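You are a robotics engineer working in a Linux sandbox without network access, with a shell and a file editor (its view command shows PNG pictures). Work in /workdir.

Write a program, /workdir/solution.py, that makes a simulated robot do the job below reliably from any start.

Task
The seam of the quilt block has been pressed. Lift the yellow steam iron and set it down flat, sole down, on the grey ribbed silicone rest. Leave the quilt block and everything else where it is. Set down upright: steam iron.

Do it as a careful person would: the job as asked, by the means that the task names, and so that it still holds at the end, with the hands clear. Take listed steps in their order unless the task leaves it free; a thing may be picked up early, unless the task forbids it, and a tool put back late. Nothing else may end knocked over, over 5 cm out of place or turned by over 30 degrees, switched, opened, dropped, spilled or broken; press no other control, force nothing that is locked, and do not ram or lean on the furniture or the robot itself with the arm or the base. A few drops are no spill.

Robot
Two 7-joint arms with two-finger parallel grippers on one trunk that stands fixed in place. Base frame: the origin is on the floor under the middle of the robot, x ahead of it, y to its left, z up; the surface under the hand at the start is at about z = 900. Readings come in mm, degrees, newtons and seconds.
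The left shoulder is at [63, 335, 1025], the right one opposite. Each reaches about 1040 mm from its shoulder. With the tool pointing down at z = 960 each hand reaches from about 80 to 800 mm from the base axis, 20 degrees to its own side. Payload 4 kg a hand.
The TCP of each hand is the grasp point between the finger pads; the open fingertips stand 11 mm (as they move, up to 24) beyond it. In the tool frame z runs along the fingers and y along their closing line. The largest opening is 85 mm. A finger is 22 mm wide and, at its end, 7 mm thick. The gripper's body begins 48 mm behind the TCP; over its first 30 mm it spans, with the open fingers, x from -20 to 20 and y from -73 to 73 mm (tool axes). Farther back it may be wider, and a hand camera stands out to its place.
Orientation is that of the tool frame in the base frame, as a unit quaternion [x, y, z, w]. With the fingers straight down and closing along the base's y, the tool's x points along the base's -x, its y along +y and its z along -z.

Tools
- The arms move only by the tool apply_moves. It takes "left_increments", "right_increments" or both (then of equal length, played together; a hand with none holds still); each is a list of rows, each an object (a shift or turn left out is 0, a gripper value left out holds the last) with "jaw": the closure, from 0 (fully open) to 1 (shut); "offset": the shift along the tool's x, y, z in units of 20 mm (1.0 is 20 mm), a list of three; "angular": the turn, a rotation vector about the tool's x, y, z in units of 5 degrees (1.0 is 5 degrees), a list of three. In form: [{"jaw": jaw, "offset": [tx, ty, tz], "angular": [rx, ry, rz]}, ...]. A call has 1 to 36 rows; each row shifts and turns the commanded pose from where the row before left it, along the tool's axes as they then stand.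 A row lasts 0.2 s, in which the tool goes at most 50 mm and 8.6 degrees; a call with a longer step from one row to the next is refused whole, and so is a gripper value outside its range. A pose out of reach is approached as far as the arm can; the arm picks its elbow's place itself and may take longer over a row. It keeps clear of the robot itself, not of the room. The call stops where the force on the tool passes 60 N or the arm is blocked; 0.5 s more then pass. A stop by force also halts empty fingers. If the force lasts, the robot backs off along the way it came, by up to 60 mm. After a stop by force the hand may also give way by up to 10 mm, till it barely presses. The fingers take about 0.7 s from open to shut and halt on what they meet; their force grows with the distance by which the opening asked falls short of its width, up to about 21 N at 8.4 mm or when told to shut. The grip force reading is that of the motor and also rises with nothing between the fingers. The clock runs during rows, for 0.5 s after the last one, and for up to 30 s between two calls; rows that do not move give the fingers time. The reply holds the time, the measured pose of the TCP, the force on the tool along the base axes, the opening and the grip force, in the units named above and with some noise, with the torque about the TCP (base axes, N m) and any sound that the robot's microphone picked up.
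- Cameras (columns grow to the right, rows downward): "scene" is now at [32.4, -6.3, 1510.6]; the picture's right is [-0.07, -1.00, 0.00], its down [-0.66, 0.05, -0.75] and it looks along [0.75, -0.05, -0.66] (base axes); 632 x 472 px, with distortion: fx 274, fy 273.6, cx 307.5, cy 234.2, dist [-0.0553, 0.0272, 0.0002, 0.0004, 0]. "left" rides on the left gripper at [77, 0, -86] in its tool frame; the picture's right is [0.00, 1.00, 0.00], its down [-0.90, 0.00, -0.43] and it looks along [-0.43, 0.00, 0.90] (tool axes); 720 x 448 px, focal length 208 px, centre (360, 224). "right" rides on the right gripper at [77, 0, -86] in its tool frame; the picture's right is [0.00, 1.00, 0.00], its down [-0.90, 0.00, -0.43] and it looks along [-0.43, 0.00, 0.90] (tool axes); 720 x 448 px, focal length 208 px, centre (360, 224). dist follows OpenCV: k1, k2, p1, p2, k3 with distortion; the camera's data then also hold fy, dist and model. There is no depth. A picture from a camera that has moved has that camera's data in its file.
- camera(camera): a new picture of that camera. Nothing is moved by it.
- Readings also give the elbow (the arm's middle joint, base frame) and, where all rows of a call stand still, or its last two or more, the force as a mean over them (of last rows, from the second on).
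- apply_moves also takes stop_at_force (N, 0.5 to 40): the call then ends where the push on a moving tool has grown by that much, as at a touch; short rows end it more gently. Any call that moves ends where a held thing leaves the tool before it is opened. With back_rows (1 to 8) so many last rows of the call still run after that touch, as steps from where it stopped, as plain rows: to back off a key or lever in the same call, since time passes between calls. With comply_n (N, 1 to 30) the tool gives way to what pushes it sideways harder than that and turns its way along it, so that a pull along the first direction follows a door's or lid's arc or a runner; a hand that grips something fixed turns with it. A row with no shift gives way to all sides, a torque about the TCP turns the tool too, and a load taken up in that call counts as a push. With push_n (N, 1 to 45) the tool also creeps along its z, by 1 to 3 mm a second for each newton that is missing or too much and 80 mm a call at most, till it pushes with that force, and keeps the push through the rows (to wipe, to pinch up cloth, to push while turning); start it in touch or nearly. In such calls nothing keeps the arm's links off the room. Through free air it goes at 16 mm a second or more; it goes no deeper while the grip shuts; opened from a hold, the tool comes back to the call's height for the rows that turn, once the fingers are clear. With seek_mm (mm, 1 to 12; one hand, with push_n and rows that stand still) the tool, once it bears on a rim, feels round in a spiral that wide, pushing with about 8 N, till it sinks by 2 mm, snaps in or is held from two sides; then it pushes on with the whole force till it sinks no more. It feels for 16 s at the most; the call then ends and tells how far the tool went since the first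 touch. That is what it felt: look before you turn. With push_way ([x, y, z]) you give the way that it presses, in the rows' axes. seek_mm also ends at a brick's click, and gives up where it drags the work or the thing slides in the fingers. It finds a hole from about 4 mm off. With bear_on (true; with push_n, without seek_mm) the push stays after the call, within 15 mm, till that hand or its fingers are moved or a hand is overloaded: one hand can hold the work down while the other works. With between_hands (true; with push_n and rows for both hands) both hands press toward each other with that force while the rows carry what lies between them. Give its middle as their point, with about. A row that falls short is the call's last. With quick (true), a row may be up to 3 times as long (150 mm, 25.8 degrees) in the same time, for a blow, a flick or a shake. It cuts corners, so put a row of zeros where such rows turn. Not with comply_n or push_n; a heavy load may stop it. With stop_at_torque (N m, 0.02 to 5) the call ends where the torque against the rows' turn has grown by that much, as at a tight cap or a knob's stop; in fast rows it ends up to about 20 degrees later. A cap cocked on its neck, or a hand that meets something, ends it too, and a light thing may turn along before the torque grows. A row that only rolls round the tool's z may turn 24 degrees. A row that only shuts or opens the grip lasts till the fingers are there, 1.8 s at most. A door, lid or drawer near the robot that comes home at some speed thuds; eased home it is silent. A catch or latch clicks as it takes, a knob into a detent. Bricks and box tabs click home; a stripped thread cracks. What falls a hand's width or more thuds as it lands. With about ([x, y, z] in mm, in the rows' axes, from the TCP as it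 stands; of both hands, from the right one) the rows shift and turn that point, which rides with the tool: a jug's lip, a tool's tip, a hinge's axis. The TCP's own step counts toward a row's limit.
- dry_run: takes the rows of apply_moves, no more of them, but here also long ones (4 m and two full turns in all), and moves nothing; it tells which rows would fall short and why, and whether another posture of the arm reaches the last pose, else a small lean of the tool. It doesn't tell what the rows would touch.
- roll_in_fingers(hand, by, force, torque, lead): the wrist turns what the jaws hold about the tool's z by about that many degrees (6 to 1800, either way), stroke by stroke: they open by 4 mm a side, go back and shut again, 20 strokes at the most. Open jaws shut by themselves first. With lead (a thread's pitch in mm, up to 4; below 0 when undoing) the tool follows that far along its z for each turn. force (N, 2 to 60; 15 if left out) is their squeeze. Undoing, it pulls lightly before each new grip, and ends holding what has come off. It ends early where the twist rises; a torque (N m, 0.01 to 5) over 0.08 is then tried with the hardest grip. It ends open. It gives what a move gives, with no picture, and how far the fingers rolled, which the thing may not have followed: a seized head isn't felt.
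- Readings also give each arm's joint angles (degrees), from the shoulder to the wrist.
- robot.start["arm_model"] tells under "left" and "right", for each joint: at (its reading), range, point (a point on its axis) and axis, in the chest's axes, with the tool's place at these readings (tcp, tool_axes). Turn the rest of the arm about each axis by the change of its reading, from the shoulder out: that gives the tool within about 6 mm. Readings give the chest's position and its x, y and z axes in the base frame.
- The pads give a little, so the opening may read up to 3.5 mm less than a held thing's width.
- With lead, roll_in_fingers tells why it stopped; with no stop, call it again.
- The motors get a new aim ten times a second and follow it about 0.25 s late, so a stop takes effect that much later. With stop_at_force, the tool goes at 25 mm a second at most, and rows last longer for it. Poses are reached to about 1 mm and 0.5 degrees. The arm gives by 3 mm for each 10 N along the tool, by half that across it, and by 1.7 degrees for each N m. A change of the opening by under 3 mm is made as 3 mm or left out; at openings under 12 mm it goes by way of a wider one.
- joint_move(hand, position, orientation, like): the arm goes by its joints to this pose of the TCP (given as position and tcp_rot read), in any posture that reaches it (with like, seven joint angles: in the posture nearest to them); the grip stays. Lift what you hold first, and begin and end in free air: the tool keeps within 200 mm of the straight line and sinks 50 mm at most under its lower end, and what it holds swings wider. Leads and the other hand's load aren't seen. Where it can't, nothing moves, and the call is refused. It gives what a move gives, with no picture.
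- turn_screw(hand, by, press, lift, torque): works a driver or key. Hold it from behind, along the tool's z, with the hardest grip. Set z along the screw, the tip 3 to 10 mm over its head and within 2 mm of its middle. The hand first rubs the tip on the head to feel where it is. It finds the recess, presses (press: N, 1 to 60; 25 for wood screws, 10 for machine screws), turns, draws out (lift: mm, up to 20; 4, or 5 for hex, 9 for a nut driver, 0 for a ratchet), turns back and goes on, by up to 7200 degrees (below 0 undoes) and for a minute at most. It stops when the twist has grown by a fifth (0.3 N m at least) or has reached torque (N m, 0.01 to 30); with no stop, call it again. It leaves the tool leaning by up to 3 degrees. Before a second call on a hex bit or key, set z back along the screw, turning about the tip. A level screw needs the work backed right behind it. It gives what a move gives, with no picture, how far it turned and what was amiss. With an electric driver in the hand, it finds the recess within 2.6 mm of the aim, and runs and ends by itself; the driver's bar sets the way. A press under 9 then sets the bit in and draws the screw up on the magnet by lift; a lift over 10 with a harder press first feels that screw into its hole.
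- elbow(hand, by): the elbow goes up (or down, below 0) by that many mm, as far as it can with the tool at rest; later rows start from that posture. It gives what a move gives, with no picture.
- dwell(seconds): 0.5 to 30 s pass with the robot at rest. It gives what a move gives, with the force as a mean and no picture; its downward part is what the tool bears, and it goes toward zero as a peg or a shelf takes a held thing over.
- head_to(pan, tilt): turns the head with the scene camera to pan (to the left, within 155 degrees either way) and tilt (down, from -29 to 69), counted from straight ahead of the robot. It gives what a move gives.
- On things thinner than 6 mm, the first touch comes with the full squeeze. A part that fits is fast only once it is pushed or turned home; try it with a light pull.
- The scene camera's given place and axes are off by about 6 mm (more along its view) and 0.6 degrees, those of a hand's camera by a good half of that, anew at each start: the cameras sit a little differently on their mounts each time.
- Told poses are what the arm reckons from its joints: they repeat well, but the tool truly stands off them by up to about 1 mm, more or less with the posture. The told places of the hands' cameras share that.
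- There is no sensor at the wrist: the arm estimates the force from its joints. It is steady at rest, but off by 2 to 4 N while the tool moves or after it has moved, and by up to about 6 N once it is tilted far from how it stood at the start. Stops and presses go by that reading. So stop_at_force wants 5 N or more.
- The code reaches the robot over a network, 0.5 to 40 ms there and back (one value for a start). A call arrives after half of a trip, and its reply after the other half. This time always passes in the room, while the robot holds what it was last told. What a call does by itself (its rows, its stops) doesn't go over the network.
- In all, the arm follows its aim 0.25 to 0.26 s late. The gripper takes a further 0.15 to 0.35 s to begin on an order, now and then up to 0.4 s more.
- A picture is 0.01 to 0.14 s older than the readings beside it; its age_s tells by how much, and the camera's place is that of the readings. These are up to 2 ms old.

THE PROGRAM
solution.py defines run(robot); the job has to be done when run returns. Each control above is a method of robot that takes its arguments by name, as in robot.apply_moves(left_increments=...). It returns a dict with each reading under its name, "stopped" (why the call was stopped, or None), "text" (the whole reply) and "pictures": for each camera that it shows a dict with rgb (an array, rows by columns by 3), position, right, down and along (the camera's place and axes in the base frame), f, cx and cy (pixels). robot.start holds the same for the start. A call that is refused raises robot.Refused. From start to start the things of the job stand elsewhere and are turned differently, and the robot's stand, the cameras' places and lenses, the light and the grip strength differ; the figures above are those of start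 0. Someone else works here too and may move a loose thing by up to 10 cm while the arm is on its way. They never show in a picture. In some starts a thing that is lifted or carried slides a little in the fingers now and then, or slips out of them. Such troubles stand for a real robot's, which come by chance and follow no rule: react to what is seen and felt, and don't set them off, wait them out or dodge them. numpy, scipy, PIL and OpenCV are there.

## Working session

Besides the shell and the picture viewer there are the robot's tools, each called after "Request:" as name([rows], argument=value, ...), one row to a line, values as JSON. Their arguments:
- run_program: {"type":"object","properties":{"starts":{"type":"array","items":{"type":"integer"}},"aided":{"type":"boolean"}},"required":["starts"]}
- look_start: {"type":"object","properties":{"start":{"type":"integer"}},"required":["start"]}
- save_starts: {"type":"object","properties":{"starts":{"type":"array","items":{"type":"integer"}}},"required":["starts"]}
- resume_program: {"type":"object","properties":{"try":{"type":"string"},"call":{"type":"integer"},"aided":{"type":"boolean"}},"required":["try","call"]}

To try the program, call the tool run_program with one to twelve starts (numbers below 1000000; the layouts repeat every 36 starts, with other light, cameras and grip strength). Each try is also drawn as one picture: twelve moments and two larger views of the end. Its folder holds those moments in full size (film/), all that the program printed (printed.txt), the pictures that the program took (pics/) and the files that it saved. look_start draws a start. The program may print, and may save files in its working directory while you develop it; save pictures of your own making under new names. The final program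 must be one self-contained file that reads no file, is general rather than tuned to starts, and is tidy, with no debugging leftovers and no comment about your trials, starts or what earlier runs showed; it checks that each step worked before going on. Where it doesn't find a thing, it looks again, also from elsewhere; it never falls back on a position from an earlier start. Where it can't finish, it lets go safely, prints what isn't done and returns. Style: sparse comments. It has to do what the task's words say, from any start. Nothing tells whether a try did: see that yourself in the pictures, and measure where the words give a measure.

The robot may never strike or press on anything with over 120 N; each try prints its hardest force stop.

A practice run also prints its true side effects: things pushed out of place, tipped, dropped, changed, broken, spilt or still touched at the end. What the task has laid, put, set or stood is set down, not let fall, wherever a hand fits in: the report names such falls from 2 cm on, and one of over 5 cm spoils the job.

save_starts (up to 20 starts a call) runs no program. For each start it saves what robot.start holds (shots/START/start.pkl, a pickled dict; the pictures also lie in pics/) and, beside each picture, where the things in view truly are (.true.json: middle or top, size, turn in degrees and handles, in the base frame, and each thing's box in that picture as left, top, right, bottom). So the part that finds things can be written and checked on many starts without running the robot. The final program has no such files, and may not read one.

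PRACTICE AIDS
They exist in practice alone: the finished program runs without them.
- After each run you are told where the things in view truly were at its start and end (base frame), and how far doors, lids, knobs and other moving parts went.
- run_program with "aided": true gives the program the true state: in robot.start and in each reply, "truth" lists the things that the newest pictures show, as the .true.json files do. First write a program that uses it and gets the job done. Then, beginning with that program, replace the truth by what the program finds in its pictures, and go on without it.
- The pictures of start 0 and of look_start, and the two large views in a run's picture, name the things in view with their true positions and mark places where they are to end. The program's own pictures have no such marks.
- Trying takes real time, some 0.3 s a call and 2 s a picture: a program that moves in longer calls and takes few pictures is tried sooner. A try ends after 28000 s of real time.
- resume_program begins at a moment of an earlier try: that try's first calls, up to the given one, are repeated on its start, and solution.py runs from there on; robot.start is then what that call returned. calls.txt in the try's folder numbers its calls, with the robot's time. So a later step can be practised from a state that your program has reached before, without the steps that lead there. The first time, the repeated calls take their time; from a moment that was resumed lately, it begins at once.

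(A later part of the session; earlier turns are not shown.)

Request:
run_program(starts=[1000,1003,1006,1009,1012,1015,1018,1021,1024,1027,1030,1033])

```text
start 1000: the program ran to its end; ended at 90 s after 60 calls; force stops 0; side effects: none; picture: runs/029_start1000/film.png
truly, at the start (base frame, mm): steam iron middle [841.0, -90.0, 997.0], turned 52.0 degrees; silicone iron rest middle [401.0, 96.0, 903.0], turned -152.0 degrees; iron heat dial middle [764.0, -187.0, 1073.0], turned to 0.0 degrees (shut 0.0, open 210.0); checked fabric strip middle [683.0, -332.0, 903.0], its own corners [[638.0, -301.0, 903.0], [638.0, -339.0, 903.0], [729.0, -360.0, 903.0], [728.0, -323.0, 903.0]], 100% lying open; flowered fabric strip middle [684.0, -337.0, 904.0], its own corners [[639.0, -307.0, 904.0], [640.0, -344.0, 904.0], [730.0, -365.0, 903.0], [729.0, -328.0, 903.0]], 100% lying open; dotted fabric strip middle [686.0, -340.0, 906.0], its own corners [[637.0, -317.0, 906.0], [642.0, -352.0, 903.0], [735.0, -363.0, 904.0], [729.0, -326.0, 903.0]], 100% lying open; iron cord middle [619.0, 215.0, 921.0]; pale dotted fabric strip middle [683.0, -417.0, 903.0], its own corners [[629.0, -383.0, 903.0], [628.0, -420.0, 903.0], [737.0, -449.0, 903.0], [738.0, -411.0, 903.0]], 100% lying open; pale flowered fabric strip middle [685.0, -421.0, 904.0], its own corners [[627.0, -394.0, 904.0], [631.0, -431.0, 903.0], [742.0, -446.0, 903.0], [739.0, -408.0, 903.0]], 100% lying open; plain fabric strip middle [686.0, -425.0, 905.0], its own corners [[628.0, -401.0, 907.0], [632.0, -436.0, 903.0], [744.0, -448.0, 903.0], [740.0, -411.0, 904.0]], 100% lying open; iron steam button middle [850.0, -62.0, 1063.0], slid to -0.0 (shut 0.0, open 4.0); iron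 spray button middle [866.0, -75.0, 1063.0], slid to -0.0 (shut 0.0, open 4.0)
truly, at the end (base frame, mm): steam iron middle [393.0, 110.0, 977.0], turned -61.0 degrees; silicone iron rest middle [401.0, 96.0, 903.0], turned -151.0 degrees; iron heat dial middle [333.0, 218.0, 1053.0], turned to 0.0 degrees (shut 0.0, open 210.0); iron filler lid middle [438.0, 30.0, 1012.0], turned to -0.0 degrees (shut 0.0, open 88.0); iron steam button middle [416.0, 91.0, 1042.0], slid to -0.0 (shut 0.0, open 4.0); iron cord middle [496.0, 494.0, 917.0]; iron spray button middle [397.0, 81.0, 1042.0], slid to -0.0 (shut 0.0, open 4.0); sewn centre patches middle [833.0, -31.0, 926.0], its own corners [[799.0, -5.0, 926.0], [810.0, -68.0, 926.0], [867.0, -58.0, 926.0], [857.0, 5.0, 926.0]], 100% lying open; started quilt block middle [852.0, -41.0, 926.0], its own corners [[750.0, 32.0, 926.0], [779.0, -143.0, 926.0], [954.0, -114.0, 930.0], [925.0, 61.0, 926.0]], 100% lying open; checked fabric strip middle [683.0, -332.0, 903.0], its own corners [[638.0, -301.0, 903.0], [638.0, -339.0, 903.0], [729.0, -360.0, 903.0], [728.0, -323.0, 903.0]], 100% lying open; flowered fabric strip middle [684.0, -337.0, 904.0], its own corners [[639.0, -307.0, 904.0], [640.0, -344.0, 904.0], [730.0, -365.0, 903.0], [729.0, -328.0, 903.0]], 100% lying open; dotted fabric strip middle [686.0, -340.0, 906.0], its own corners [[637.0, -317.0, 906.0], [642.0, -352.0, 903.0], [735.0, -363.0, 904.0], [729.0, -326.0, 903.0]], 100% lying open; sewn leaf patch middle [876.0, -25.0, 926.0], its own corners [[858.0, 5.0, 926.0], [868.0, -58.0, 926.0], [894.0, -54.0, 926.0], [883.0, 9.0, 926.0]], 100% lying open; pressing board middle [884.0, 40.0, 914.0], turned -91.0 degrees; pale dotted fabric strip middle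 [683.0, -417.0, 903.0], its own corners [[629.0, -383.0, 903.0], [628.0, -420.0, 903.0], [737.0, -449.0, 903.0], [738.0, -411.0, 903.0]], 100% lying open; pale flowered fabric strip middle [685.0, -421.0, 904.0], its own corners [[627.0, -394.0, 904.0], [631.0, -431.0, 903.0], [742.0, -446.0, 903.0], [739.0, -408.0, 903.0]], 100% lying open
truly, parts that move: iron heat dial turns from 0 (shut) to 210 (open) degrees: 0 at the start, 0 to 0 on the way, 0 at the end; iron steam button slides from 0 (shut) to 4 (open) mm: -0 at the start, -0 to -0 on the way, -0 at the end; iron spray button slides from 0 (shut) to 4 (open) mm: -0 at the start, -0 to -0 on the way, -0 at the end; thread tension dial turns from -90 (shut) to 90 (open) degrees: -0 at the start, -0 to -0 on the way, -0 at the end; presser foot lever turns from 0 (shut) to 50 (open) degrees: 49.4 at the start, 49.4 to 49.4 on the way, 49.4 at the end; iron filler lid turns from 0 (shut) to 88 (open) degrees: -0 at the start, -0 to -0 on the way, -0 at the end; bobbin cover slides from 0 (shut) to 45 (open) mm: 0 at the start, 0 to 0 on the way, 0 at the end
The iron stands flat on its rest.

start 1003: the program ran to its end; ended at 94 s after 63 calls; force stops 0; side effects: none; picture: runs/029_start1003/film.png
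truly, at the start (base frame, mm): steam iron middle [791.0, -140.0, 997.0], turned 52.0 degrees; silicone iron rest middle [355.0, 145.0, 903.0], turned -143.0 degrees; iron cord middle [569.0, 165.0, 921.0]; iron heat dial middle [714.0, -237.0, 1073.0], turned to 0.0 degrees (shut 0.0, open 210.0); checked fabric strip middle [633.0, -382.0, 903.0], its own corners [[588.0, -351.0, 903.0], [588.0, -389.0, 903.0], [679.0, -410.0, 903.0], [678.0, -373.0, 903.0]], 100% lying open; flowered fabric strip middle [634.0, -387.0, 904.0], its own corners [[589.0, -357.0, 904.0], [590.0, -394.0, 904.0], [680.0, -415.0, 903.0], [679.0, -378.0, 903.0]], 100% lying open; dotted fabric strip middle [636.0, -390.0, 906.0], its own corners [[587.0, -367.0, 906.0], [592.0, -402.0, 903.0], [685.0, -413.0, 904.0], [679.0, -376.0, 903.0]], 100% lying open; iron steam button middle [800.0, -112.0, 1063.0], slid to -0.0 (shut 0.0, open 4.0); iron spray button middle [816.0, -125.0, 1063.0], slid to -0.0 (shut 0.0, open 4.0); leaf print cotton middle [716.0, 369.0, 912.0], its own corners [[661.0, 326.0, 903.0], [687.0, 255.0, 905.0], [831.0, 353.0, 908.0], [718.0, 513.0, 900.0]], 52% lying open; sewn centre patches middle [783.0, -81.0, 926.0], its own corners [[749.0, -55.0, 926.0], [760.0, -118.0, 926.0], [817.0, -108.0, 926.0], [807.0, -45.0, 926.0]], 100% lying open; pale dotted fabric strip middle [633.0, -467.0, 903.0], its own corners [[579.0, -433.0, 903.0], [578.0, -470.0, 903.0], [687.0, -499.0, 903.0], [688.0, -461.0, 903.0]], 100% lying open; pale flowered fabric strip middle [635.0, -471.0, 904.0], its own corners [[577.0, -444.0, 904.0], [581.0, -481.0, 903.0], [692.0, -496.0, 903.0], [689.0, -458.0, 903.0]], 100% lying open; plain fabric strip middle [636.0, -475.0, 905.0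], its own corners [[578.0, -451.0, 907.0], [582.0, -486.0, 903.0], [694.0, -498.0, 903.0], [690.0, -461.0, 904.0]], 100% lying open; started quilt block middle [802.0, -91.0, 926.0], its own corners [[700.0, -18.0, 926.0], [729.0, -193.0, 926.0], [904.0, -164.0, 930.0], [875.0, 11.0, 926.0]], 100% lying open; iron filler lid middle [848.0, -68.0, 1033.0], turned to -0.0 degrees (shut 0.0, open 88.0)
truly, at the end (base frame, mm): steam iron middle [344.0, 153.0, 977.0], turned -53.0 degrees; silicone iron rest middle [355.0, 145.0, 903.0], turned -143.0 degrees; iron heat dial middle [269.0, 251.0, 1053.0], turned to 0.0 degrees (shut 0.0, open 210.0); iron filler lid middle [400.0, 80.0, 1012.0], turned to -0.0 degrees (shut 0.0, open 88.0); iron steam button middle [369.0, 138.0, 1042.0], slid to -0.0 (shut 0.0, open 4.0); iron cord middle [426.0, 483.0, 917.0]; sewn centre patches middle [783.0, -81.0, 926.0], its own corners [[749.0, -55.0, 926.0], [760.0, -118.0, 926.0], [817.0, -108.0, 926.0], [807.0, -45.0, 926.0]], 100% lying open; iron spray button middle [352.0, 125.0, 1042.0], slid to -0.0 (shut 0.0, open 4.0); started quilt block middle [802.0, -91.0, 926.0], its own corners [[700.0, -18.0, 926.0], [729.0, -193.0, 926.0], [904.0, -164.0, 930.0], [875.0, 11.0, 926.0]], 100% lying open; sewn leaf patch middle [826.0, -75.0, 926.0], its own corners [[808.0, -45.0, 926.0], [818.0, -108.0, 926.0], [844.0, -104.0, 926.0], [833.0, -41.0, 926.0]], 100% lying open; pressing board middle [834.0, -10.0, 914.0], turned -91.0 degrees; checked fabric strip middle [633.0, -382.0, 903.0], its own corners [[588.0, -351.0, 903.0], [588.0, -389.0, 903.0], [679.0, -410.0, 903.0], [678.0, -373.0, 903.0]], 100% lying open; flowered fabric strip middle [634.0, -387.0, 904.0],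 its own corners [[589.0, -357.0, 904.0], [590.0, -394.0, 904.0], [680.0, -415.0, 903.0], [679.0, -378.0, 903.0]], 100% lying open; dotted fabric strip middle [636.0, -390.0, 906.0], its own corners [[587.0, -367.0, 906.0], [592.0, -402.0, 903.0], [685.0, -413.0, 904.0], [679.0, -376.0, 903.0]], 100% lying open
truly, parts that move: iron heat dial turns from 0 (shut) to 210 (open) degrees: 0 at the start, 0 to 0 on the way, 0 at the end; iron steam button slides from 0 (shut) to 4 (open) mm: -0 at the start, -0 to -0 on the way, -0 at the end; iron spray button slides from 0 (shut) to 4 (open) mm: -0 at the start, -0 to -0 on the way, -0 at the end; iron filler lid turns from 0 (shut) to 88 (open) degrees: -0 at the start, -0 to -0 on the way, -0 at the end; thread tension dial turns from -90 (shut) to 90 (open) degrees: -0 at the start, -0 to -0 on the way, -0 at the end; presser foot lever turns from 0 (shut) to 50 (open) degrees: 49.4 at the start, 49.4 to 49.4 on the way, 49.4 at the end; needle bar slides from 0 (shut) to 24 (open) mm: 0.1 at the start, 0.1 to 0.1 on the way, 0.1 at the end; bobbin cover slides from 0 (shut) to 45 (open) mm: 0 at the start, 0 to 0 on the way, 0 at the end
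The iron stands flat on its rest.

start 1006: the program ran to its end; ended at 101 s after 65 calls; force stops 0; side effects: none; picture: runs/029_start1006/film.png
truly, at the start (base frame, mm): steam iron middle [891.0, -40.0, 997.0], turned 52.0 degrees; silicone iron rest middle [484.0, 195.0, 903.0], turned -11.0 degrees; iron cord middle [669.0, 265.0, 921.0]
truly, at the end (base frame, mm): steam iron middle [477.0, 200.0, 977.0], turned -101.0 degrees; silicone iron rest middle [484.0, 195.0, 903.0], turned -11.0 degrees; iron heat dial middle [500.0, 322.0, 1053.0], turned to 0.0 degrees (shut 0.0, open 210.0); iron cord middle [573.0, 511.0, 920.0]; iron filler lid middle [460.0, 110.0, 1012.0], turned to -0.0 degrees (shut 0.0, open 88.0); iron steam button middle [482.0, 172.0, 1042.0], slid to -0.0 (shut 0.0, open 4.0); iron spray button middle [462.0, 176.0, 1042.0], slid to -0.0 (shut 0.0, open 4.0); leaf print cotton middle [816.0, 469.0, 912.0], its own corners [[761.0, 426.0, 903.0], [787.0, 355.0, 905.0], [931.0, 453.0, 908.0], [818.0, 613.0, 900.0]], 52% lying open; iron plug middle [800.0, 608.0, 955.0], turned 0.0 degrees; checked fabric strip middle [733.0, -282.0, 903.0], its own corners [[688.0, -251.0, 903.0], [688.0, -289.0, 903.0], [779.0, -310.0, 903.0], [778.0, -273.0, 903.0]], 100% lying open; flowered fabric strip middle [734.0, -287.0, 904.0], its own corners [[689.0, -257.0, 904.0], [690.0, -294.0, 904.0], [780.0, -315.0, 903.0], [779.0, -278.0, 903.0]], 100% lying open; dotted fabric strip middle [736.0, -290.0, 906.0], its own corners [[687.0, -267.0, 906.0], [692.0, -302.0, 903.0], [785.0, -313.0, 904.0], [779.0, -276.0, 903.0]], 100% lying open; pale dotted fabric strip middle [733.0, -367.0, 903.0], its own corners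 [[679.0, -333.0, 903.0], [678.0, -370.0, 903.0], [787.0, -399.0, 903.0], [788.0, -361.0, 903.0]], 100% lying open; pale flowered fabric strip middle [735.0, -371.0, 904.0], its own corners [[677.0, -344.0, 904.0], [681.0, -381.0, 903.0], [792.0, -396.0, 903.0], [789.0, -358.0, 903.0]], 100% lying open; plain fabric strip middle [736.0, -375.0, 905.0], its own corners [[678.0, -351.0, 907.0], [682.0, -386.0, 903.0], [794.0, -398.0, 903.0], [790.0, -361.0, 904.0]], 100% lying open; sewn centre patches middle [883.0, 19.0, 926.0], its own corners [[849.0, 45.0, 926.0], [860.0, -18.0, 926.0], [917.0, -8.0, 926.0], [907.0, 55.0, 926.0]], 100% lying open
truly, parts that move: thread tension dial turns from -90 (shut) to 90 (open) degrees: -0 at the start, -0 to -0 on the way, -0 at the end; iron heat dial turns from 0 (shut) to 210 (open) degrees: 0 at the start, 0 to 0 on the way, 0 at the end; iron steam button slides from 0 (shut) to 4 (open) mm: -0 at the start, -0 to -0 on the way, -0 at the end; iron spray button slides from 0 (shut) to 4 (open) mm: -0 at the start, -0 to -0 on the way, -0 at the end; iron filler lid turns from 0 (shut) to 88 (open) degrees: -0 at the start, -0 to -0 on the way, -0 at the end; bobbin cover slides from 0 (shut) to 45 (open) mm: 0 at the start, 0 to 0 on the way, 0 at the end
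The iron stands flat on its rest.

start 1009: the program ran to its end; ended at 127 s after 94 calls; force stops 0; side effects: none; picture: runs/029_start1009/film.png
truly, at the start (base frame, mm): steam iron middle [841.0, -140.0, 997.0], turned 52.0 degrees; silicone iron rest middle [395.0, 35.0, 903.0], turned -172.0 degrees; iron cord middle [619.0, 165.0, 921.0]; iron heat dial middle [764.0, -237.0, 1073.0], turned to 0.0 degrees (shut 0.0, open 210.0); checked fabric strip middle [683.0, -382.0, 903.0], its own corners [[638.0, -351.0, 903.0], [638.0, -389.0, 903.0], [729.0, -410.0, 903.0], [728.0, -373.0, 903.0]], 100% lying open; flowered fabric strip middle [684.0, -387.0, 904.0], its own corners [[639.0, -357.0, 904.0], [640.0, -394.0, 904.0], [730.0, -415.0, 903.0], [729.0, -378.0, 903.0]], 100% lying open; dotted fabric strip middle [686.0, -390.0, 906.0], its own corners [[637.0, -367.0, 906.0], [642.0, -402.0, 903.0], [735.0, -413.0, 904.0], [729.0, -376.0, 903.0]], 100% lying open; leaf print cotton middle [766.0, 369.0, 912.0], its own corners [[711.0, 326.0, 903.0], [737.0, 255.0, 905.0], [881.0, 353.0, 908.0], [768.0, 513.0, 900.0]], 52% lying open
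truly, at the end (base frame, mm): steam iron middle [394.0, 48.0, 977.0], turned -82.0 degrees; silicone iron rest middle [395.0, 35.0, 903.0], turned -172.0 degrees; iron heat dial middle [377.0, 171.0, 1053.0], turned to 0.0 degrees (shut 0.0, open 210.0); iron filler lid middle [407.0, -43.0, 1012.0], turned to -0.0 degrees (shut 0.0, open 88.0); iron cord middle [516.0, 422.0, 919.0]; iron steam button middle [408.0, 23.0, 1042.0], slid to -0.0 (shut 0.0, open 4.0); iron spray button middle [388.0, 20.0, 1042.0], slid to -0.0 (shut 0.0, open 4.0); checked fabric strip middle [683.0, -382.0, 903.0], its own corners [[638.0, -351.0, 903.0], [638.0, -389.0, 903.0], [729.0, -410.0, 903.0], [728.0, -373.0, 903.0]], 100% lying open; flowered fabric strip middle [684.0, -387.0, 904.0], its own corners [[639.0, -357.0, 904.0], [640.0, -394.0, 904.0], [730.0, -415.0, 903.0], [729.0, -378.0, 903.0]], 100% lying open; dotted fabric strip middle [686.0, -390.0, 906.0], its own corners [[637.0, -367.0, 906.0], [642.0, -402.0, 903.0], [735.0, -413.0, 904.0], [729.0, -376.0, 903.0]], 100% lying open; pale dotted fabric strip middle [683.0, -467.0, 903.0], its own corners [[629.0, -433.0, 903.0], [628.0, -470.0, 903.0], [737.0, -499.0, 903.0], [738.0, -461.0, 903.0]], 100% lying open; pale flowered fabric strip middle [685.0, -471.0, 904.0], its own corners [[627.0, -444.0, 904.0], [631.0, -481.0, 903.0], [742.0, -496.0, 903.0], [739.0, -458.0, 903.0]], 100% lying open; plain fabric strip middle [686.0, -475.0, 905.0], its own corners [[628.0, -451.0, 907.0], [632.0, -486.0, 903.0], [744.0, -498.0, 903.0], [740.0, -461.0, 904.0]], 100% lying open; leaf print cotton middle [766.0, 369.0, 912.0], its own corners [[711.0, 326.0, 903.0], [737.0, 255.0, 905.0], [881.0, 353.0, 908.0], [768.0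, 513.0, 900.0]], 52% lying open; iron plug middle [750.0, 508.0, 955.0], turned 0.0 degrees; sewn centre patches middle [833.0, -81.0, 926.0], its own corners [[799.0, -55.0, 926.0], [810.0, -118.0, 926.0], [867.0, -108.0, 926.0], [857.0, -45.0, 926.0]], 100% lying open
truly, parts that move: iron heat dial turns from 0 (shut) to 210 (open) degrees: 0 at the start, 0 to 0 on the way, 0 at the end; presser foot lever turns from 0 (shut) to 50 (open) degrees: 49.4 at the start, 49.4 to 49.4 on the way, 49.4 at the end; thread tension dial turns from -90 (shut) to 90 (open) degrees: -0 at the start, -0 to -0 on the way, -0 at the end; iron steam button slides from 0 (shut) to 4 (open) mm: -0 at the start, -0 to -0 on the way, -0 at the end; iron spray button slides from 0 (shut) to 4 (open) mm: -0 at the start, -0 to -0 on the way, -0 at the end; iron filler lid turns from 0 (shut) to 88 (open) degrees: -0 at the start, -0 to -0 on the way, -0 at the end; bobbin cover slides from 0 (shut) to 45 (open) mm: 0 at the start, 0 to 0 on the way, 0 at the end
The iron stands flat on its rest.

start 1012: the program ran to its end; ended at 104 s after 71 calls; force stops 0; side effects: none; picture: runs/029_start1012/film.png
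truly, at the start (base frame, mm): steam iron middle [841.0, -40.0, 997.0], turned 52.0 degrees; silicone iron rest middle [410.0, 30.0, 903.0], turned -8.0 degrees; iron cord middle [619.0, 265.0, 921.0]; iron heat dial middle [764.0, -137.0, 1073.0], turned to 0.0 degrees (shut 0.0, open 210.0); iron steam button middle [850.0, -12.0, 1063.0], slid to -0.0 (shut 0.0, open 4.0)
truly, at the end (base frame, mm): steam iron middle [409.0, 44.0, 977.0], turned -97.0 degrees; silicone iron rest middle [410.0, 30.0, 903.0], turned -8.0 degrees; iron heat dial middle [425.0, 167.0, 1053.0], turned to 0.0 degrees (shut 0.0, open 210.0); iron filler lid middle [397.0, -47.0, 1012.0], turned to -0.0 degrees (shut 0.0, open 88.0); iron cord middle [566.0, 469.0, 918.0]; iron steam button middle [416.0, 16.0, 1042.0], slid to -0.0 (shut 0.0, open 4.0); iron spray button middle [395.0, 18.0, 1042.0], slid to -0.0 (shut 0.0, open 4.0); checked fabric strip middle [683.0, -282.0, 903.0], its own corners [[638.0, -251.0, 903.0], [638.0, -289.0, 903.0], [729.0, -310.0, 903.0], [728.0, -273.0, 903.0]], 100% lying open; dotted fabric strip middle [686.0, -290.0, 906.0], its own corners [[637.0, -267.0, 906.0], [642.0, -302.0, 903.0], [735.0, -313.0, 904.0], [729.0, -276.0, 903.0]], 100% lying open; flowered fabric strip middle [684.0, -287.0, 904.0], its own corners [[639.0, -257.0, 904.0], [640.0, -294.0, 904.0], [730.0, -315.0, 903.0], [729.0, -278.0, 903.0]], 100% lying open; pale dotted fabric strip middle [683.0, -367.0, 903.0], its own corners [[629.0, -333.0, 903.0], [628.0, -370.0, 903.0], [737.0, -399.0, 903.0], [738.0, -361.0, 903.0]], 100% lying open; pale flowered fabric strip middle [685.0, -371.0, 904.0], its own corners [[627.0, -344.0, 904.0], [631.0, -381.0, 903.0],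 [742.0, -396.0, 903.0], [739.0, -358.0, 903.0]], 100% lying open; plain fabric strip middle [686.0, -375.0, 905.0], its own corners [[628.0, -351.0, 907.0], [632.0, -386.0, 903.0], [744.0, -398.0, 903.0], [740.0, -361.0, 904.0]], 100% lying open; leaf print cotton middle [766.0, 469.0, 912.0], its own corners [[711.0, 426.0, 903.0], [737.0, 355.0, 905.0], [881.0, 453.0, 908.0], [768.0, 613.0, 900.0]], 52% lying open; dark striped fabric strip middle [683.0, -451.0, 903.0], its own corners [[616.0, -418.0, 903.0], [615.0, -454.0, 903.0], [750.0, -482.0, 904.0], [751.0, -445.0, 904.0]], 100% lying open; dark leafy fabric strip middle [684.0, -457.0, 905.0], its own corners [[618.0, -421.0, 904.0], [616.0, -457.0, 903.0], [750.0, -488.0, 903.0], [752.0, -452.0, 905.0]], 100% lying open
truly, parts that move: iron heat dial turns from 0 (shut) to 210 (open) degrees: 0 at the start, 0 to 0 on the way, 0 at the end; iron steam button slides from 0 (shut) to 4 (open) mm: -0 at the start, -0 to -0 on the way, -0 at the end; thread tension dial turns from -90 (shut) to 90 (open) degrees: -0 at the start, -0 to -0 on the way, -0 at the end; presser foot lever turns from 0 (shut) to 50 (open) degrees: 49.4 at the start, 49.4 to 49.4 on the way, 49.4 at the end; iron spray button slides from 0 (shut) to 4 (open) mm: -0 at the start, -0 to -0 on the way, -0 at the end; iron filler lid turns from 0 (shut) to 88 (open) degrees: -0 at the start, -0 to -0 on the way, -0 at the end; bobbin cover slides from 0 (shut) to 45 (open) mm: 0 at the start, 0 to 0 on the way, 0 at the end
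The iron stands flat on its rest.

start 1015: the program ran to its end; ended at 123 s after 87 calls; force stops 0; side effects: none; picture: runs/029_start1015/film.png
truly, at the start (base frame, mm): steam iron middle [841.0, -140.0, 997.0], turned 52.0 degrees; silicone iron rest middle [389.0, 142.0, 903.0], turned -178.0 degrees; iron cord middle [619.0, 165.0, 921.0]; leaf print cotton middle [766.0, 369.0, 912.0], its own corners [[711.0, 326.0, 903.0], [737.0, 255.0, 905.0], [881.0, 353.0, 908.0], [768.0, 513.0, 900.0]], 52% lying open
truly, at the end (base frame, mm): steam iron middle [387.0, 152.0, 977.0], turned -87.0 degrees; silicone iron rest middle [389.0, 142.0, 903.0], turned -177.0 degrees; iron heat dial middle [382.0, 275.0, 1053.0], turned to 0.0 degrees (shut 0.0, open 210.0); iron cord middle [505.0, 464.0, 919.0]; iron filler lid middle [392.0, 60.0, 1012.0], turned to -0.0 degrees (shut 0.0, open 88.0); iron steam button middle [399.0, 125.0, 1042.0], slid to -0.0 (shut 0.0, open 4.0); iron spray button middle [378.0, 124.0, 1042.0], slid to -0.0 (shut 0.0, open 4.0); iron plug middle [750.0, 508.0, 955.0], turned 0.0 degrees; leaf print cotton middle [766.0, 369.0, 912.0], its own corners [[711.0, 326.0, 903.0], [737.0, 255.0, 905.0], [881.0, 353.0, 908.0], [768.0, 513.0, 900.0]], 52% lying open; checked fabric strip middle [683.0, -382.0, 903.0], its own corners [[638.0, -351.0, 903.0], [638.0, -389.0, 903.0], [729.0, -410.0, 903.0], [728.0, -373.0, 903.0]], 100% lying open; flowered fabric strip middle [685.0, -387.0, 904.0], its own corners [[639.0, -357.0, 904.0], [640.0, -394.0, 904.0], [730.0, -415.0, 903.0], [729.0, -378.0, 903.0]], 100% lying open; dotted fabric strip middle [686.0, -390.0, 906.0], its own corners [[637.0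, -366.0, 906.0], [643.0, -402.0, 903.0], [735.0, -413.0, 904.0], [729.0, -376.0, 903.0]], 100% lying open; sewn centre patches middle [833.0, -81.0, 926.0], its own corners [[799.0, -55.0, 926.0], [810.0, -117.0, 926.0], [867.0, -108.0, 926.0], [857.0, -45.0, 926.0]], 100% lying open; started quilt block middle [852.0, -91.0, 926.0], its own corners [[750.0, -17.0, 926.0], [779.0, -193.0, 926.0], [954.0, -164.0, 930.0], [925.0, 12.0, 926.0]], 100% lying open; sewn leaf patch middle [876.0, -74.0, 926.0], its own corners [[858.0, -45.0, 926.0], [868.0, -108.0, 926.0], [894.0, -104.0, 926.0], [883.0, -41.0, 926.0]], 100% lying open
truly, parts that move: iron heat dial turns from 0 (shut) to 210 (open) degrees: 0 at the start, 0 to 0 on the way, 0 at the end; needle bar slides from 0 (shut) to 24 (open) mm: 0.1 at the start, 0.1 to 0.1 on the way, 0.1 at the end; thread tension dial turns from -90 (shut) to 90 (open) degrees: -0 at the start, -0 to -0 on the way, -0 at the end; iron steam button slides from 0 (shut) to 4 (open) mm: -0 at the start, -0 to -0 on the way, -0 at the end; iron spray button slides from 0 (shut) to 4 (open) mm: -0 at the start, -0 to -0 on the way, -0 at the end; iron filler lid turns from 0 (shut) to 88 (open) degrees: -0 at the start, -0 to -0 on the way, -0 at the end; bobbin cover slides from 0 (shut) to 45 (open) mm: 0 at the start, 0 to 0 on the way, 0 at the end
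The iron stands flat on its rest.

start 1018: the program ran to its end; ended at 129 s after 88 calls; force stops 0; side effects: none; picture: runs/029_start1018/film.png
truly, at the start (base frame, mm): steam iron middle [841.0, -90.0, 997.0], turned 52.0 degrees; silicone iron rest middle [419.0, 250.0, 903.0], turned 16.0 degrees; iron cord middle [619.0, 215.0, 921.0]; iron heat dial middle [764.0, -187.0, 1073.0], turned to 0.0 degrees (shut 0.0, open 210.0)
truly, at the end (base frame, mm): steam iron middle [415.0, 265.0, 977.0], turned -74.0 degrees; silicone iron rest middle [419.0, 250.0, 903.0], turned 16.0 degrees; iron heat dial middle [381.0, 384.0, 1053.0], turned to 0.0 degrees (shut 0.0, open 210.0); iron filler lid middle [440.0, 176.0, 1012.0], turned to -0.0 degrees (shut 0.0, open 88.0); iron steam button middle [432.0, 241.0, 1042.0], slid to -0.0 (shut 0.0, open 4.0); iron spray button middle [412.0, 235.0, 1042.0], slid to -0.0 (shut 0.0, open 4.0); sewn centre patches middle [833.0, -31.0, 926.0], its own corners [[799.0, -5.0, 926.0], [810.0, -68.0, 926.0], [867.0, -58.0, 926.0], [857.0, 5.0, 926.0]], 100% lying open; started quilt block middle [852.0, -41.0, 926.0], its own corners [[750.0, 32.0, 926.0], [779.0, -143.0, 926.0], [954.0, -114.0, 930.0], [925.0, 61.0, 926.0]], 100% lying open; iron cord middle [644.0, 378.0, 919.0]; sewn leaf patch middle [876.0, -25.0, 926.0], its own corners [[858.0, 5.0, 926.0], [868.0, -58.0, 926.0], [894.0, -54.0, 926.0], [883.0, 9.0, 926.0]], 100% lying open; iron plug middle [750.0, 558.0, 955.0], turned 0.0 degrees; pressing board middle [884.0, 40.0, 914.0], turned -91.0 degrees; checked fabric strip middle [683.0, -332.0, 903.0], its own corners [[638.0, -301.0, 903.0], [638.0, -339.0, 903.0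], [729.0, -360.0, 903.0], [728.0, -323.0, 903.0]], 100% lying open; flowered fabric strip middle [684.0, -337.0, 904.0], its own corners [[639.0, -307.0, 904.0], [640.0, -344.0, 904.0], [730.0, -365.0, 903.0], [729.0, -328.0, 903.0]], 100% lying open; dotted fabric strip middle [686.0, -340.0, 906.0], its own corners [[637.0, -317.0, 906.0], [642.0, -352.0, 903.0], [735.0, -363.0, 904.0], [729.0, -326.0, 903.0]], 100% lying open
truly, parts that move: iron heat dial turns from 0 (shut) to 210 (open) degrees: 0 at the start, 0 to 0 on the way, 0 at the end; thread tension dial turns from -90 (shut) to 90 (open) degrees: -0 at the start, -0 to -0 on the way, -0 at the end; presser foot lever turns from 0 (shut) to 50 (open) degrees: 49.4 at the start, 49.4 to 49.4 on the way, 49.4 at the end; iron steam button slides from 0 (shut) to 4 (open) mm: -0 at the start, -0 to -0 on the way, -0 at the end; iron spray button slides from 0 (shut) to 4 (open) mm: -0 at the start, -0 to -0 on the way, -0 at the end; iron filler lid turns from 0 (shut) to 88 (open) degrees: -0 at the start, -0 to -0 on the way, -0 at the end; bobbin cover slides from 0 (shut) to 45 (open) mm: 0 at the start, 0 to 0 on the way, 0 at the end; needle bar slides from 0 (shut) to 24 (open) mm: 0.1 at the start, 0.1 to 0.1 on the way, 0.1 at the end
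The iron stands flat on its rest.

start 1021: the program ran to its end; ended at 104 s after 67 calls; force stops 0; side effects: none; picture: runs/029_start1021/film.png
truly, at the start (base frame, mm): steam iron middle [841.0, -90.0, 997.0], turned 52.0 degrees; silicone iron rest middle [410.0, 214.0, 903.0], turned -161.0 degrees; iron cord middle [619.0, 215.0, 921.0]; iron heat dial middle [764.0, -187.0, 1073.0], turned to 0.0 degrees (shut 0.0, open 210.0); checked fabric strip middle [683.0, -332.0, 903.0], its own corners [[638.0, -301.0, 903.0], [638.0, -339.0, 903.0], [729.0, -360.0, 903.0], [728.0, -323.0, 903.0]], 100% lying open; flowered fabric strip middle [685.0, -337.0, 904.0], its own corners [[639.0, -307.0, 904.0], [640.0, -344.0, 904.0], [730.0, -365.0, 903.0], [729.0, -328.0, 903.0]], 100% lying open; dotted fabric strip middle [686.0, -340.0, 906.0], its own corners [[637.0, -316.0, 906.0], [643.0, -352.0, 903.0], [735.0, -363.0, 904.0], [729.0, -326.0, 903.0]], 100% lying open; iron steam button middle [850.0, -62.0, 1063.0], slid to -0.0 (shut 0.0, open 4.0); pale dotted fabric strip middle [683.0, -417.0, 903.0], its own corners [[630.0, -383.0, 903.0], [628.0, -420.0, 903.0], [737.0, -448.0, 903.0], [738.0, -411.0, 903.0]], 100% lying open; iron spray button middle [866.0, -75.0, 1063.0], slid to -0.0 (shut 0.0, open 4.0); pale flowered fabric strip middle [685.0, -421.0, 904.0], its own corners [[628.0, -394.0, 904.0], [631.0, -431.0, 903.0], [742.0, -445.0, 903.0], [739.0, -408.0, 903.0]], 100% lying open; plain fabric strip middle [686.0, -425.0, 905.0], its own corners [[628.0, -401.0, 907.0], [632.0, -436.0, 903.0], [744.0, -448.0, 903.0], [740.0, -411.0, 904.0]], 100% lying open
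truly, at the end (base frame, mm): steam iron middle [406.0, 209.0, 977.0], turned -70.0 degrees; silicone iron rest middle [410.0, 214.0, 903.0], turned -161.0 degrees; iron heat dial middle [365.0, 325.0, 1053.0], turned to 0.0 degrees (shut 0.0, open 210.0); iron filler lid middle [437.0, 122.0, 1012.0], turned to -0.0 degrees (shut 0.0, open 88.0); iron steam button middle [425.0, 186.0, 1042.0], slid to -0.0 (shut 0.0, open 4.0); iron spray button middle [406.0, 179.0, 1042.0], slid to -0.0 (shut 0.0, open 4.0); sewn centre patches middle [833.0, -31.0, 926.0], its own corners [[799.0, -5.0, 926.0], [810.0, -67.0, 926.0], [867.0, -58.0, 926.0], [857.0, 5.0, 926.0]], 100% lying open; started quilt block middle [852.0, -41.0, 926.0], its own corners [[750.0, 33.0, 926.0], [779.0, -143.0, 926.0], [954.0, -114.0, 930.0], [925.0, 62.0, 926.0]], 100% lying open; iron cord middle [646.0, 365.0, 918.0]; sewn leaf patch middle [876.0, -24.0, 926.0], its own corners [[858.0, 5.0, 926.0], [868.0, -58.0, 926.0], [894.0, -54.0, 926.0], [883.0, 9.0, 926.0]], 100% lying open; pressing board middle [884.0, 40.0, 914.0], turned -91.0 degrees; iron plug middle [750.0, 558.0, 955.0], turned 0.0 degrees; checked fabric strip middle [683.0, -332.0, 903.0], its own corners [[638.0, -301.0, 903.0], [638.0, -339.0, 903.0], [729.0, -360.0, 903.0], [728.0, -323.0, 903.0]], 100% lying open; flowered fabric strip middle [685.0, -337.0, 904.0], its own corners [[639.0, -307.0, 904.0], [640.0, -344.0, 904.0], [730.0, -365.0, 903.0], [729.0, -328.0, 903.0]], 100% lying open; dotted fabric strip middle [686.0, -340.0, 906.0], its own corners [[637.0, -316.0, 906.0], [643.0, -352.0, 903.0], [735.0, -363.0, 904.0], [729.0, -326.0, 903.0]], 100% lying open
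truly, parts that move: iron heat dial turns from 0 (shut) to 210 (open) degrees: 0 at the start, 0 to 0 on the way, 0 at the end; iron steam button slides from 0 (shut) to 4 (open) mm: -0 at the start, -0 to -0 on the way, -0 at the end; iron spray button slides from 0 (shut) to 4 (open) mm: -0 at the start, -0 to -0 on the way, -0 at the end; thread tension dial turns from -90 (shut) to 90 (open) degrees: -0 at the start, -0 to -0 on the way, -0 at the end; presser foot lever turns from 0 (shut) to 50 (open) degrees: 49.4 at the start, 49.4 to 49.4 on the way, 49.4 at the end; iron filler lid turns from 0 (shut) to 88 (open) degrees: -0 at the start, -0 to -0 on the way, -0 at the end; bobbin cover slides from 0 (shut) to 45 (open) mm: 0 at the start, 0 to 0 on the way, 0 at the end
The iron stands flat on its rest.

start 1024: the program ran to its end; ended at 86 s after 60 calls; force stops 0; side effects: none; picture: runs/029_start1024/film.png
truly, at the start (base frame, mm): steam iron middle [841.0, -140.0, 997.0], turned 52.0 degrees; silicone iron rest middle [398.0, -47.0, 903.0], turned 2.0 degrees; iron cord middle [619.0, 165.0, 921.0]
truly, at the end (base frame, mm): steam iron middle [395.0, -29.0, 977.0], turned -88.0 degrees; silicone iron rest middle [398.0, -47.0, 903.0], turned 2.0 degrees; iron heat dial middle [391.0, 95.0, 1053.0], turned to 0.0 degrees (shut 0.0, open 210.0); iron filler lid middle [399.0, -121.0, 1012.0], turned to -0.0 degrees (shut 0.0, open 88.0); iron cord middle [538.0, 392.0, 918.0]; iron steam button middle [407.0, -56.0, 1042.0], slid to -0.0 (shut 0.0, open 4.0); iron spray button middle [386.0, -57.0, 1042.0], slid to -0.0 (shut 0.0, open 4.0); checked fabric strip middle [683.0, -382.0, 903.0], its own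 corners [[638.0, -351.0, 903.0], [638.0, -389.0, 903.0], [729.0, -410.0, 903.0], [728.0, -373.0, 903.0]], 100% lying open; flowered fabric strip middle [684.0, -387.0, 904.0], its own corners [[639.0, -357.0, 904.0], [640.0, -394.0, 904.0], [730.0, -415.0, 903.0], [729.0, -378.0, 903.0]], 100% lying open; dotted fabric strip middle [686.0, -390.0, 906.0], its own corners [[637.0, -367.0, 906.0], [642.0, -402.0, 903.0], [735.0, -413.0, 904.0], [729.0, -376.0, 903.0]], 100% lying open; pale dotted fabric strip middle [683.0, -467.0, 903.0], its own corners [[629.0, -433.0, 903.0], [628.0, -470.0, 903.0], [737.0, -499.0, 903.0], [738.0, -461.0, 903.0]], 100% lying open; pale flowered fabric strip middle [685.0, -471.0, 904.0], its own corners [[627.0, -444.0, 904.0], [631.0, -481.0, 903.0], [742.0, -496.0, 903.0], [739.0, -458.0, 903.0]], 100% lying open; plain fabric strip middle [686.0, -475.0, 905.0], its own corners [[628.0, -451.0, 907.0], [632.0, -486.0, 903.0], [744.0, -498.0, 903.0], [740.0, -461.0, 904.0]], 100% lying open; thread tension dial middle [807.0, -546.0, 1140.0], turned to -0.0 degrees (shut -90.0, open 90.0); dark striped fabric strip middle [683.0, -551.0, 903.0], its own corners [[616.0, -518.0, 903.0], [615.0, -554.0, 903.0], [750.0, -582.0, 904.0], [751.0, -545.0, 904.0]], 100% lying open; dark leafy fabric strip middle [684.0, -557.0, 905.0], its own corners [[618.0, -521.0, 904.0], [616.0, -557.0, 903.0], [750.0, -588.0, 903.0], [752.0, -552.0, 905.0]], 100% lying open
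truly, parts that move: iron heat dial turns from 0 (shut) to 210 (open) degrees: 0 at the start, 0 to 0 on the way, 0 at the end; presser foot lever turns from 0 (shut) to 50 (open) degrees: 49.4 at the start, 49.4 to 49.4 on the way, 49.4 at the end; thread tension dial turns from -90 (shut) to 90 (open) degrees: -0 at the start, -0 to -0 on the way, -0 at the end; iron steam button slides from 0 (shut) to 4 (open) mm: -0 at the start, -0 to -0 on the way, -0 at the end; iron spray button slides from 0 (shut) to 4 (open) mm: -0 at the start, -0 to -0 on the way, -0 at the end; iron filler lid turns from 0 (shut) to 88 (open) degrees: -0 at the start, -0 to -0 on the way, -0 at the end; bobbin cover slides from 0 (shut) to 45 (open) mm: 0 at the start, 0 to 0 on the way, 0 at the end
The iron stands flat on its rest.

start 1027: the program ran to its end; ended at 119 s after 88 calls; force stops 0; side effects: none; picture: runs/029_start1027/film.png
truly, at the start (base frame, mm): steam iron middle [891.0, -90.0, 997.0], turned 52.0 degrees; silicone iron rest middle [443.0, 267.0, 903.0], turned -26.0 degrees; iron cord middle [669.0, 215.0, 921.0]
truly, at the end (base frame, mm): steam iron middle [445.0, 284.0, 977.0], turned -116.0 degrees; silicone iron rest middle [443.0, 267.0, 903.0], turned -26.0 degrees; iron heat dial middle [499.0, 396.0, 1053.0], turned to 0.0 degrees (shut 0.0, open 210.0); iron spray button middle [424.0, 264.0, 1042.0], slid to -0.0 (shut 0.0, open 4.0); iron steam button middle [442.0, 255.0, 1042.0], slid to -0.0 (shut 0.0, open 4.0); iron filler lid middle [405.0, 202.0, 1012.0], turned to -0.0 degrees (shut 0.0, open 88.0); iron cord middle [722.0, 353.0, 926.0]
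truly, parts that move: thread tension dial turns from -90 (shut) to 90 (open) degrees: -0 at the start, -0 to -0 on the way, -0 at the end; iron heat dial turns from 0 (shut) to 210 (open) degrees: 0 at the start, 0 to 0 on the way, 0 at the end; iron steam button slides from 0 (shut) to 4 (open) mm: -0 at the start, -0 to -0 on the way, -0 at the end; iron spray button slides from 0 (shut) to 4 (open) mm: -0 at the start, -0 to -0 on the way, -0 at the end; iron filler lid turns from 0 (shut) to 88 (open) degrees: -0 at the start, -0 to -0 on the way, -0 at the end; bobbin cover slides from 0 (shut) to 45 (open) mm: 0 at the start, 0 to 0 on the way, 0 at the end; needle bar slides from 0 (shut) to 24 (open) mm: 0.1 at the start, 0.1 to 0.1 on the way, 0.1 at the end
The iron stands flat on its rest.

start 1030: the program ran to its end; ended at 138 s after 98 calls; force stops 0; side effects: none; picture: runs/029_start1030/film.png
truly, at the start (base frame, mm): steam iron middle [841.0, -90.0, 997.0], turned 52.0 degrees; silicone iron rest middle [469.0, 108.0, 903.0], turned 1.0 degrees; iron cord middle [619.0, 215.0, 921.0]; iron heat dial middle [764.0, -187.0, 1073.0], turned to 0.0 degrees (shut 0.0, open 210.0); checked fabric strip middle [683.0, -332.0, 903.0], its own corners [[638.0, -301.0, 903.0], [638.0, -339.0, 903.0], [729.0, -360.0, 903.0], [728.0, -323.0, 903.0]], 100% lying open; flowered fabric strip middle [685.0, -337.0, 904.0], its own corners [[639.0, -307.0, 904.0], [640.0, -344.0, 904.0], [730.0, -365.0, 903.0], [729.0, -328.0, 903.0]], 100% lying open; dotted fabric strip middle [686.0, -340.0, 906.0], its own corners [[637.0, -316.0, 906.0], [643.0, -352.0, 903.0], [735.0, -363.0, 904.0], [729.0, -326.0, 903.0]], 100% lying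 open; pale dotted fabric strip middle [683.0, -417.0, 903.0], its own corners [[630.0, -383.0, 903.0], [628.0, -420.0, 903.0], [737.0, -448.0, 903.0], [738.0, -411.0, 903.0]], 100% lying open; pale flowered fabric strip middle [685.0, -421.0, 904.0], its own corners [[628.0, -394.0, 904.0], [631.0, -431.0, 903.0], [742.0, -445.0, 903.0], [739.0, -408.0, 903.0]], 100% lying open; plain fabric strip middle [686.0, -425.0, 905.0], its own corners [[628.0, -401.0, 907.0], [632.0, -436.0, 903.0], [744.0, -448.0, 903.0], [740.0, -411.0, 904.0]], 100% lying open; iron steam button middle [850.0, -62.0, 1063.0], slid to -0.0 (shut 0.0, open 4.0)
truly, at the end (base frame, mm): steam iron middle [460.0, 124.0, 977.0], turned -89.0 degrees; silicone iron rest middle [469.0, 108.0, 903.0], turned 1.0 degrees; iron heat dial middle [458.0, 248.0, 1053.0], turned to 0.0 degrees (shut 0.0, open 210.0); iron cord middle [583.0, 393.0, 920.0]; iron filler lid middle [461.0, 32.0, 1012.0], turned to -0.0 degrees (shut 0.0, open 88.0); iron steam button middle [471.0, 97.0, 1042.0], slid to -0.0 (shut 0.0, open 4.0); iron spray button middle [450.0, 97.0, 1042.0], slid to -0.0 (shut 0.0, open 4.0); checked fabric strip middle [683.0, -332.0, 903.0], its own corners [[638.0, -301.0, 903.0], [638.0, -339.0, 903.0], [729.0, -360.0, 903.0], [728.0, -323.0, 903.0]], 100% lying open; flowered fabric strip middle [685.0, -337.0, 904.0], its own corners [[639.0, -307.0, 904.0], [640.0, -344.0, 904.0], [730.0, -365.0, 903.0], [729.0, -328.0, 903.0]], 100% lying open; leaf print cotton middle [766.0, 419.0, 912.0], its own corners [[711.0, 376.0, 903.0], [737.0, 305.0, 905.0], [881.0, 403.0, 908.0], [768.0, 563.0, 900.0]], 52% lying open; dotted fabric strip middle [686.0, -340.0, 906.0], its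 own corners [[637.0, -316.0, 906.0], [643.0, -352.0, 903.0], [735.0, -363.0, 904.0], [729.0, -326.0, 903.0]], 100% lying open; iron plug middle [750.0, 558.0, 955.0], turned 0.0 degrees; pale dotted fabric strip middle [683.0, -417.0, 903.0], its own corners [[630.0, -383.0, 903.0], [628.0, -420.0, 903.0], [737.0, -448.0, 903.0], [738.0, -411.0, 903.0]], 100% lying open; pale flowered fabric strip middle [685.0, -421.0, 904.0], its own corners [[628.0, -394.0, 904.0], [631.0, -431.0, 903.0], [742.0, -445.0, 903.0], [739.0, -408.0, 903.0]], 100% lying open; plain fabric strip middle [686.0, -425.0, 905.0], its own corners [[628.0, -401.0, 907.0], [632.0, -436.0, 903.0], [744.0, -448.0, 903.0], [740.0, -411.0, 904.0]], 100% lying open; sewn centre patches middle [833.0, -31.0, 926.0], its own corners [[799.0, -4.0, 926.0], [810.0, -67.0, 926.0], [867.0, -58.0, 926.0], [857.0, 5.0, 926.0]], 100% lying open
truly, parts that move: iron heat dial turns from 0 (shut) to 210 (open) degrees: 0 at the start, 0 to 0 on the way, 0 at the end; iron steam button slides from 0 (shut) to 4 (open) mm: -0 at the start, -0 to -0 on the way, -0 at the end; thread tension dial turns from -90 (shut) to 90 (open) degrees: -0 at the start, -0 to -0 on the way, -0 at the end; iron spray button slides from 0 (shut) to 4 (open) mm: -0 at the start, -0 to -0 on the way, -0 at the end; iron filler lid turns from 0 (shut) to 88 (open) degrees: -0 at the start, -0 to -0 on the way, -0 at the end; bobbin cover slides from 0 (shut) to 45 (open) mm: 0 at the start, 0 to 0 on the way, 0 at the end
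The iron stands flat on its rest.

start 1033: the program ran to its end; ended at 117 s after 88 calls; force stops 0; side effects: none; picture: runs/029_start1033/film.png
truly, at the start (base frame, mm): steam iron middle [791.0, -90.0, 997.0], turned 52.0 degrees; silicone iron rest middle [347.0, 210.0, 903.0], turned -21.0 degrees; iron cord middle [569.0, 215.0, 921.0]; checked fabric strip middle [633.0, -332.0, 903.0], its own corners [[588.0, -301.0, 903.0], [588.0, -339.0, 903.0], [679.0, -360.0, 903.0], [678.0, -323.0, 903.0]], 100% lying open; flowered fabric strip middle [634.0, -337.0, 904.0], its own corners [[589.0, -307.0, 904.0], [590.0, -344.0, 904.0], [680.0, -365.0, 903.0], [679.0, -328.0, 903.0]], 100% lying open; dotted fabric strip middle [636.0, -340.0, 906.0], its own corners [[587.0, -317.0, 906.0], [592.0, -352.0, 903.0], [685.0, -363.0, 904.0], [679.0, -326.0, 903.0]], 100% lying open
truly, at the end (base frame, mm): steam iron middle [352.0, 221.0, 977.0], turned -110.0 degrees; silicone iron rest middle [347.0, 210.0, 903.0], turned -21.0 degrees; iron heat dial middle [394.0, 337.0, 1053.0], turned to 0.0 degrees (shut 0.0, open 210.0); iron steam button middle [353.0, 192.0, 1042.0], slid to -0.0 (shut 0.0, open 4.0); iron spray button middle [333.0, 199.0, 1042.0], slid to -0.0 (shut 0.0, open 4.0); iron filler lid middle [321.0, 135.0, 1012.0], turned to -0.0 degrees (shut 0.0, open 88.0); iron cord middle [514.0, 527.0, 914.0]; leaf print cotton middle [716.0, 419.0, 912.0], its own corners [[661.0, 376.0, 903.0], [687.0, 305.0, 905.0], [831.0, 403.0, 908.0], [718.0, 563.0, 900.0]], 52% lying open; iron plug middle [700.0, 558.0, 955.0], turned 0.0 degrees
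truly, parts that move: thread tension dial turns from -90 (shut) to 90 (open) degrees: -0 at the start, -0 to -0 on the way, -0 at the end; presser foot lever turns from 0 (shut) to 50 (open) degrees: 49.4 at the start, 49.4 to 49.4 on the way, 49.4 at the end; iron heat dial turns from 0 (shut) to 210 (open) degrees: 0 at the start, 0 to 0 on the way, 0 at the end; iron steam button slides from 0 (shut) to 4 (open) mm: -0 at the start, -0 to -0 on the way, -0 at the end; iron spray button slides from 0 (shut) to 4 (open) mm: -0 at the start, -0 to -0 on the way, -0 at the end; iron filler lid turns from 0 (shut) to 88 (open) degrees: -0 at the start, -0 to -0 on the way, -0 at the end; bobbin cover slides from 0 (shut) to 45 (open) mm: 0 at the start, 0 to 0 on the way, 0 at the end
The iron stands flat on its rest.
```

```bash
cd /workdir; ls; ls runs | tail -15; ls runs/029_start1018; ls runs/029_start1018/film runs/029_start1018/pics; wc -l solution.py
```

```text
__pycache__
body.py
body_scan.py
build.sh
cordfilm.py
crop.py
data.py
ends.py
ends2.py
kin.py
learn.py
lg.sh
lib.py
m1.py
m2.py
m3.py
m4.py
mock.py
mont.py
mot.py
mount.npy
moved.py
opt.py
opt2.py
p_dev.py
p_exp.py
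p_fault.py
p_film.py
p_hand.py
p_hand_v3.py
p_job.py
p_job_v1.py
p_job_v2.py
p_job_v3.py
p_job_v4.py
p_job_v5.py
p_vision.py
p_vision_v1.py
parts.pkl
parts_new.pkl
pics
rect.py
rectb.py
runs
sheet.py
shots
showpk.py
sm.sh
solution.py
start0
t1.py
t10.py
t2.py
t3.py
t4.py
t5.py
t6.py
t7.py
t8.py
t9.py
tab.py
torque.py
vis.py
028_start75
028_start77
028_start85
029_start1000
029_start1003
029_start1006
029_start1009
029_start1012
029_start1015
029_start1018
029_start1021
029_start1024
029_start1027
029_start1030
029_start1033
calls.txt
film
film.png
pics
printed.txt
solution.py
runs/029_start1018/film:
00_0s.png
01_12s.png
02_26s.png
03_44s.png
04_54s.png
05_63s.png
06_75s.png
07_85s.png
08_101s.png
09_113s.png
10_120s.png
11_129s.png

runs/029_start1018/pics:
000_left.json
000_left.png
000_right.json
000_right.png
000_scene.json
000_scene.png
005_scene.json
005_scene.png
007_scene.json
007_scene.png
012_right.json
012_right.png
016_right.json
016_right.png
037_scene.json
037_scene.png
038_right.json
038_right.png
039_scene.json
039_scene.png
040_left.json
040_left.png
043_scene.json
043_scene.png
044_right.json
044_right.png
061_scene.json
061_scene.png
062_right.json
062_right.png
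063_scene.json
063_scene.png
064_left.json
064_left.png
070_right.json
070_right.png
077_left.json
077_left.png
081_left.json
081_left.png
084_scene.json
084_scene.png
085_left.json
085_left.png
088_scene.json
088_scene.png
089_left.json
089_left.png
090_scene.json
090_scene.png
091_right.json
091_right.png
097_left.json
097_left.png
100_scene.json
100_scene.png
101_scene.json
101_scene.png
102_left.json
102_left.png
103_right.json
103_right.png
812 solution.py
```

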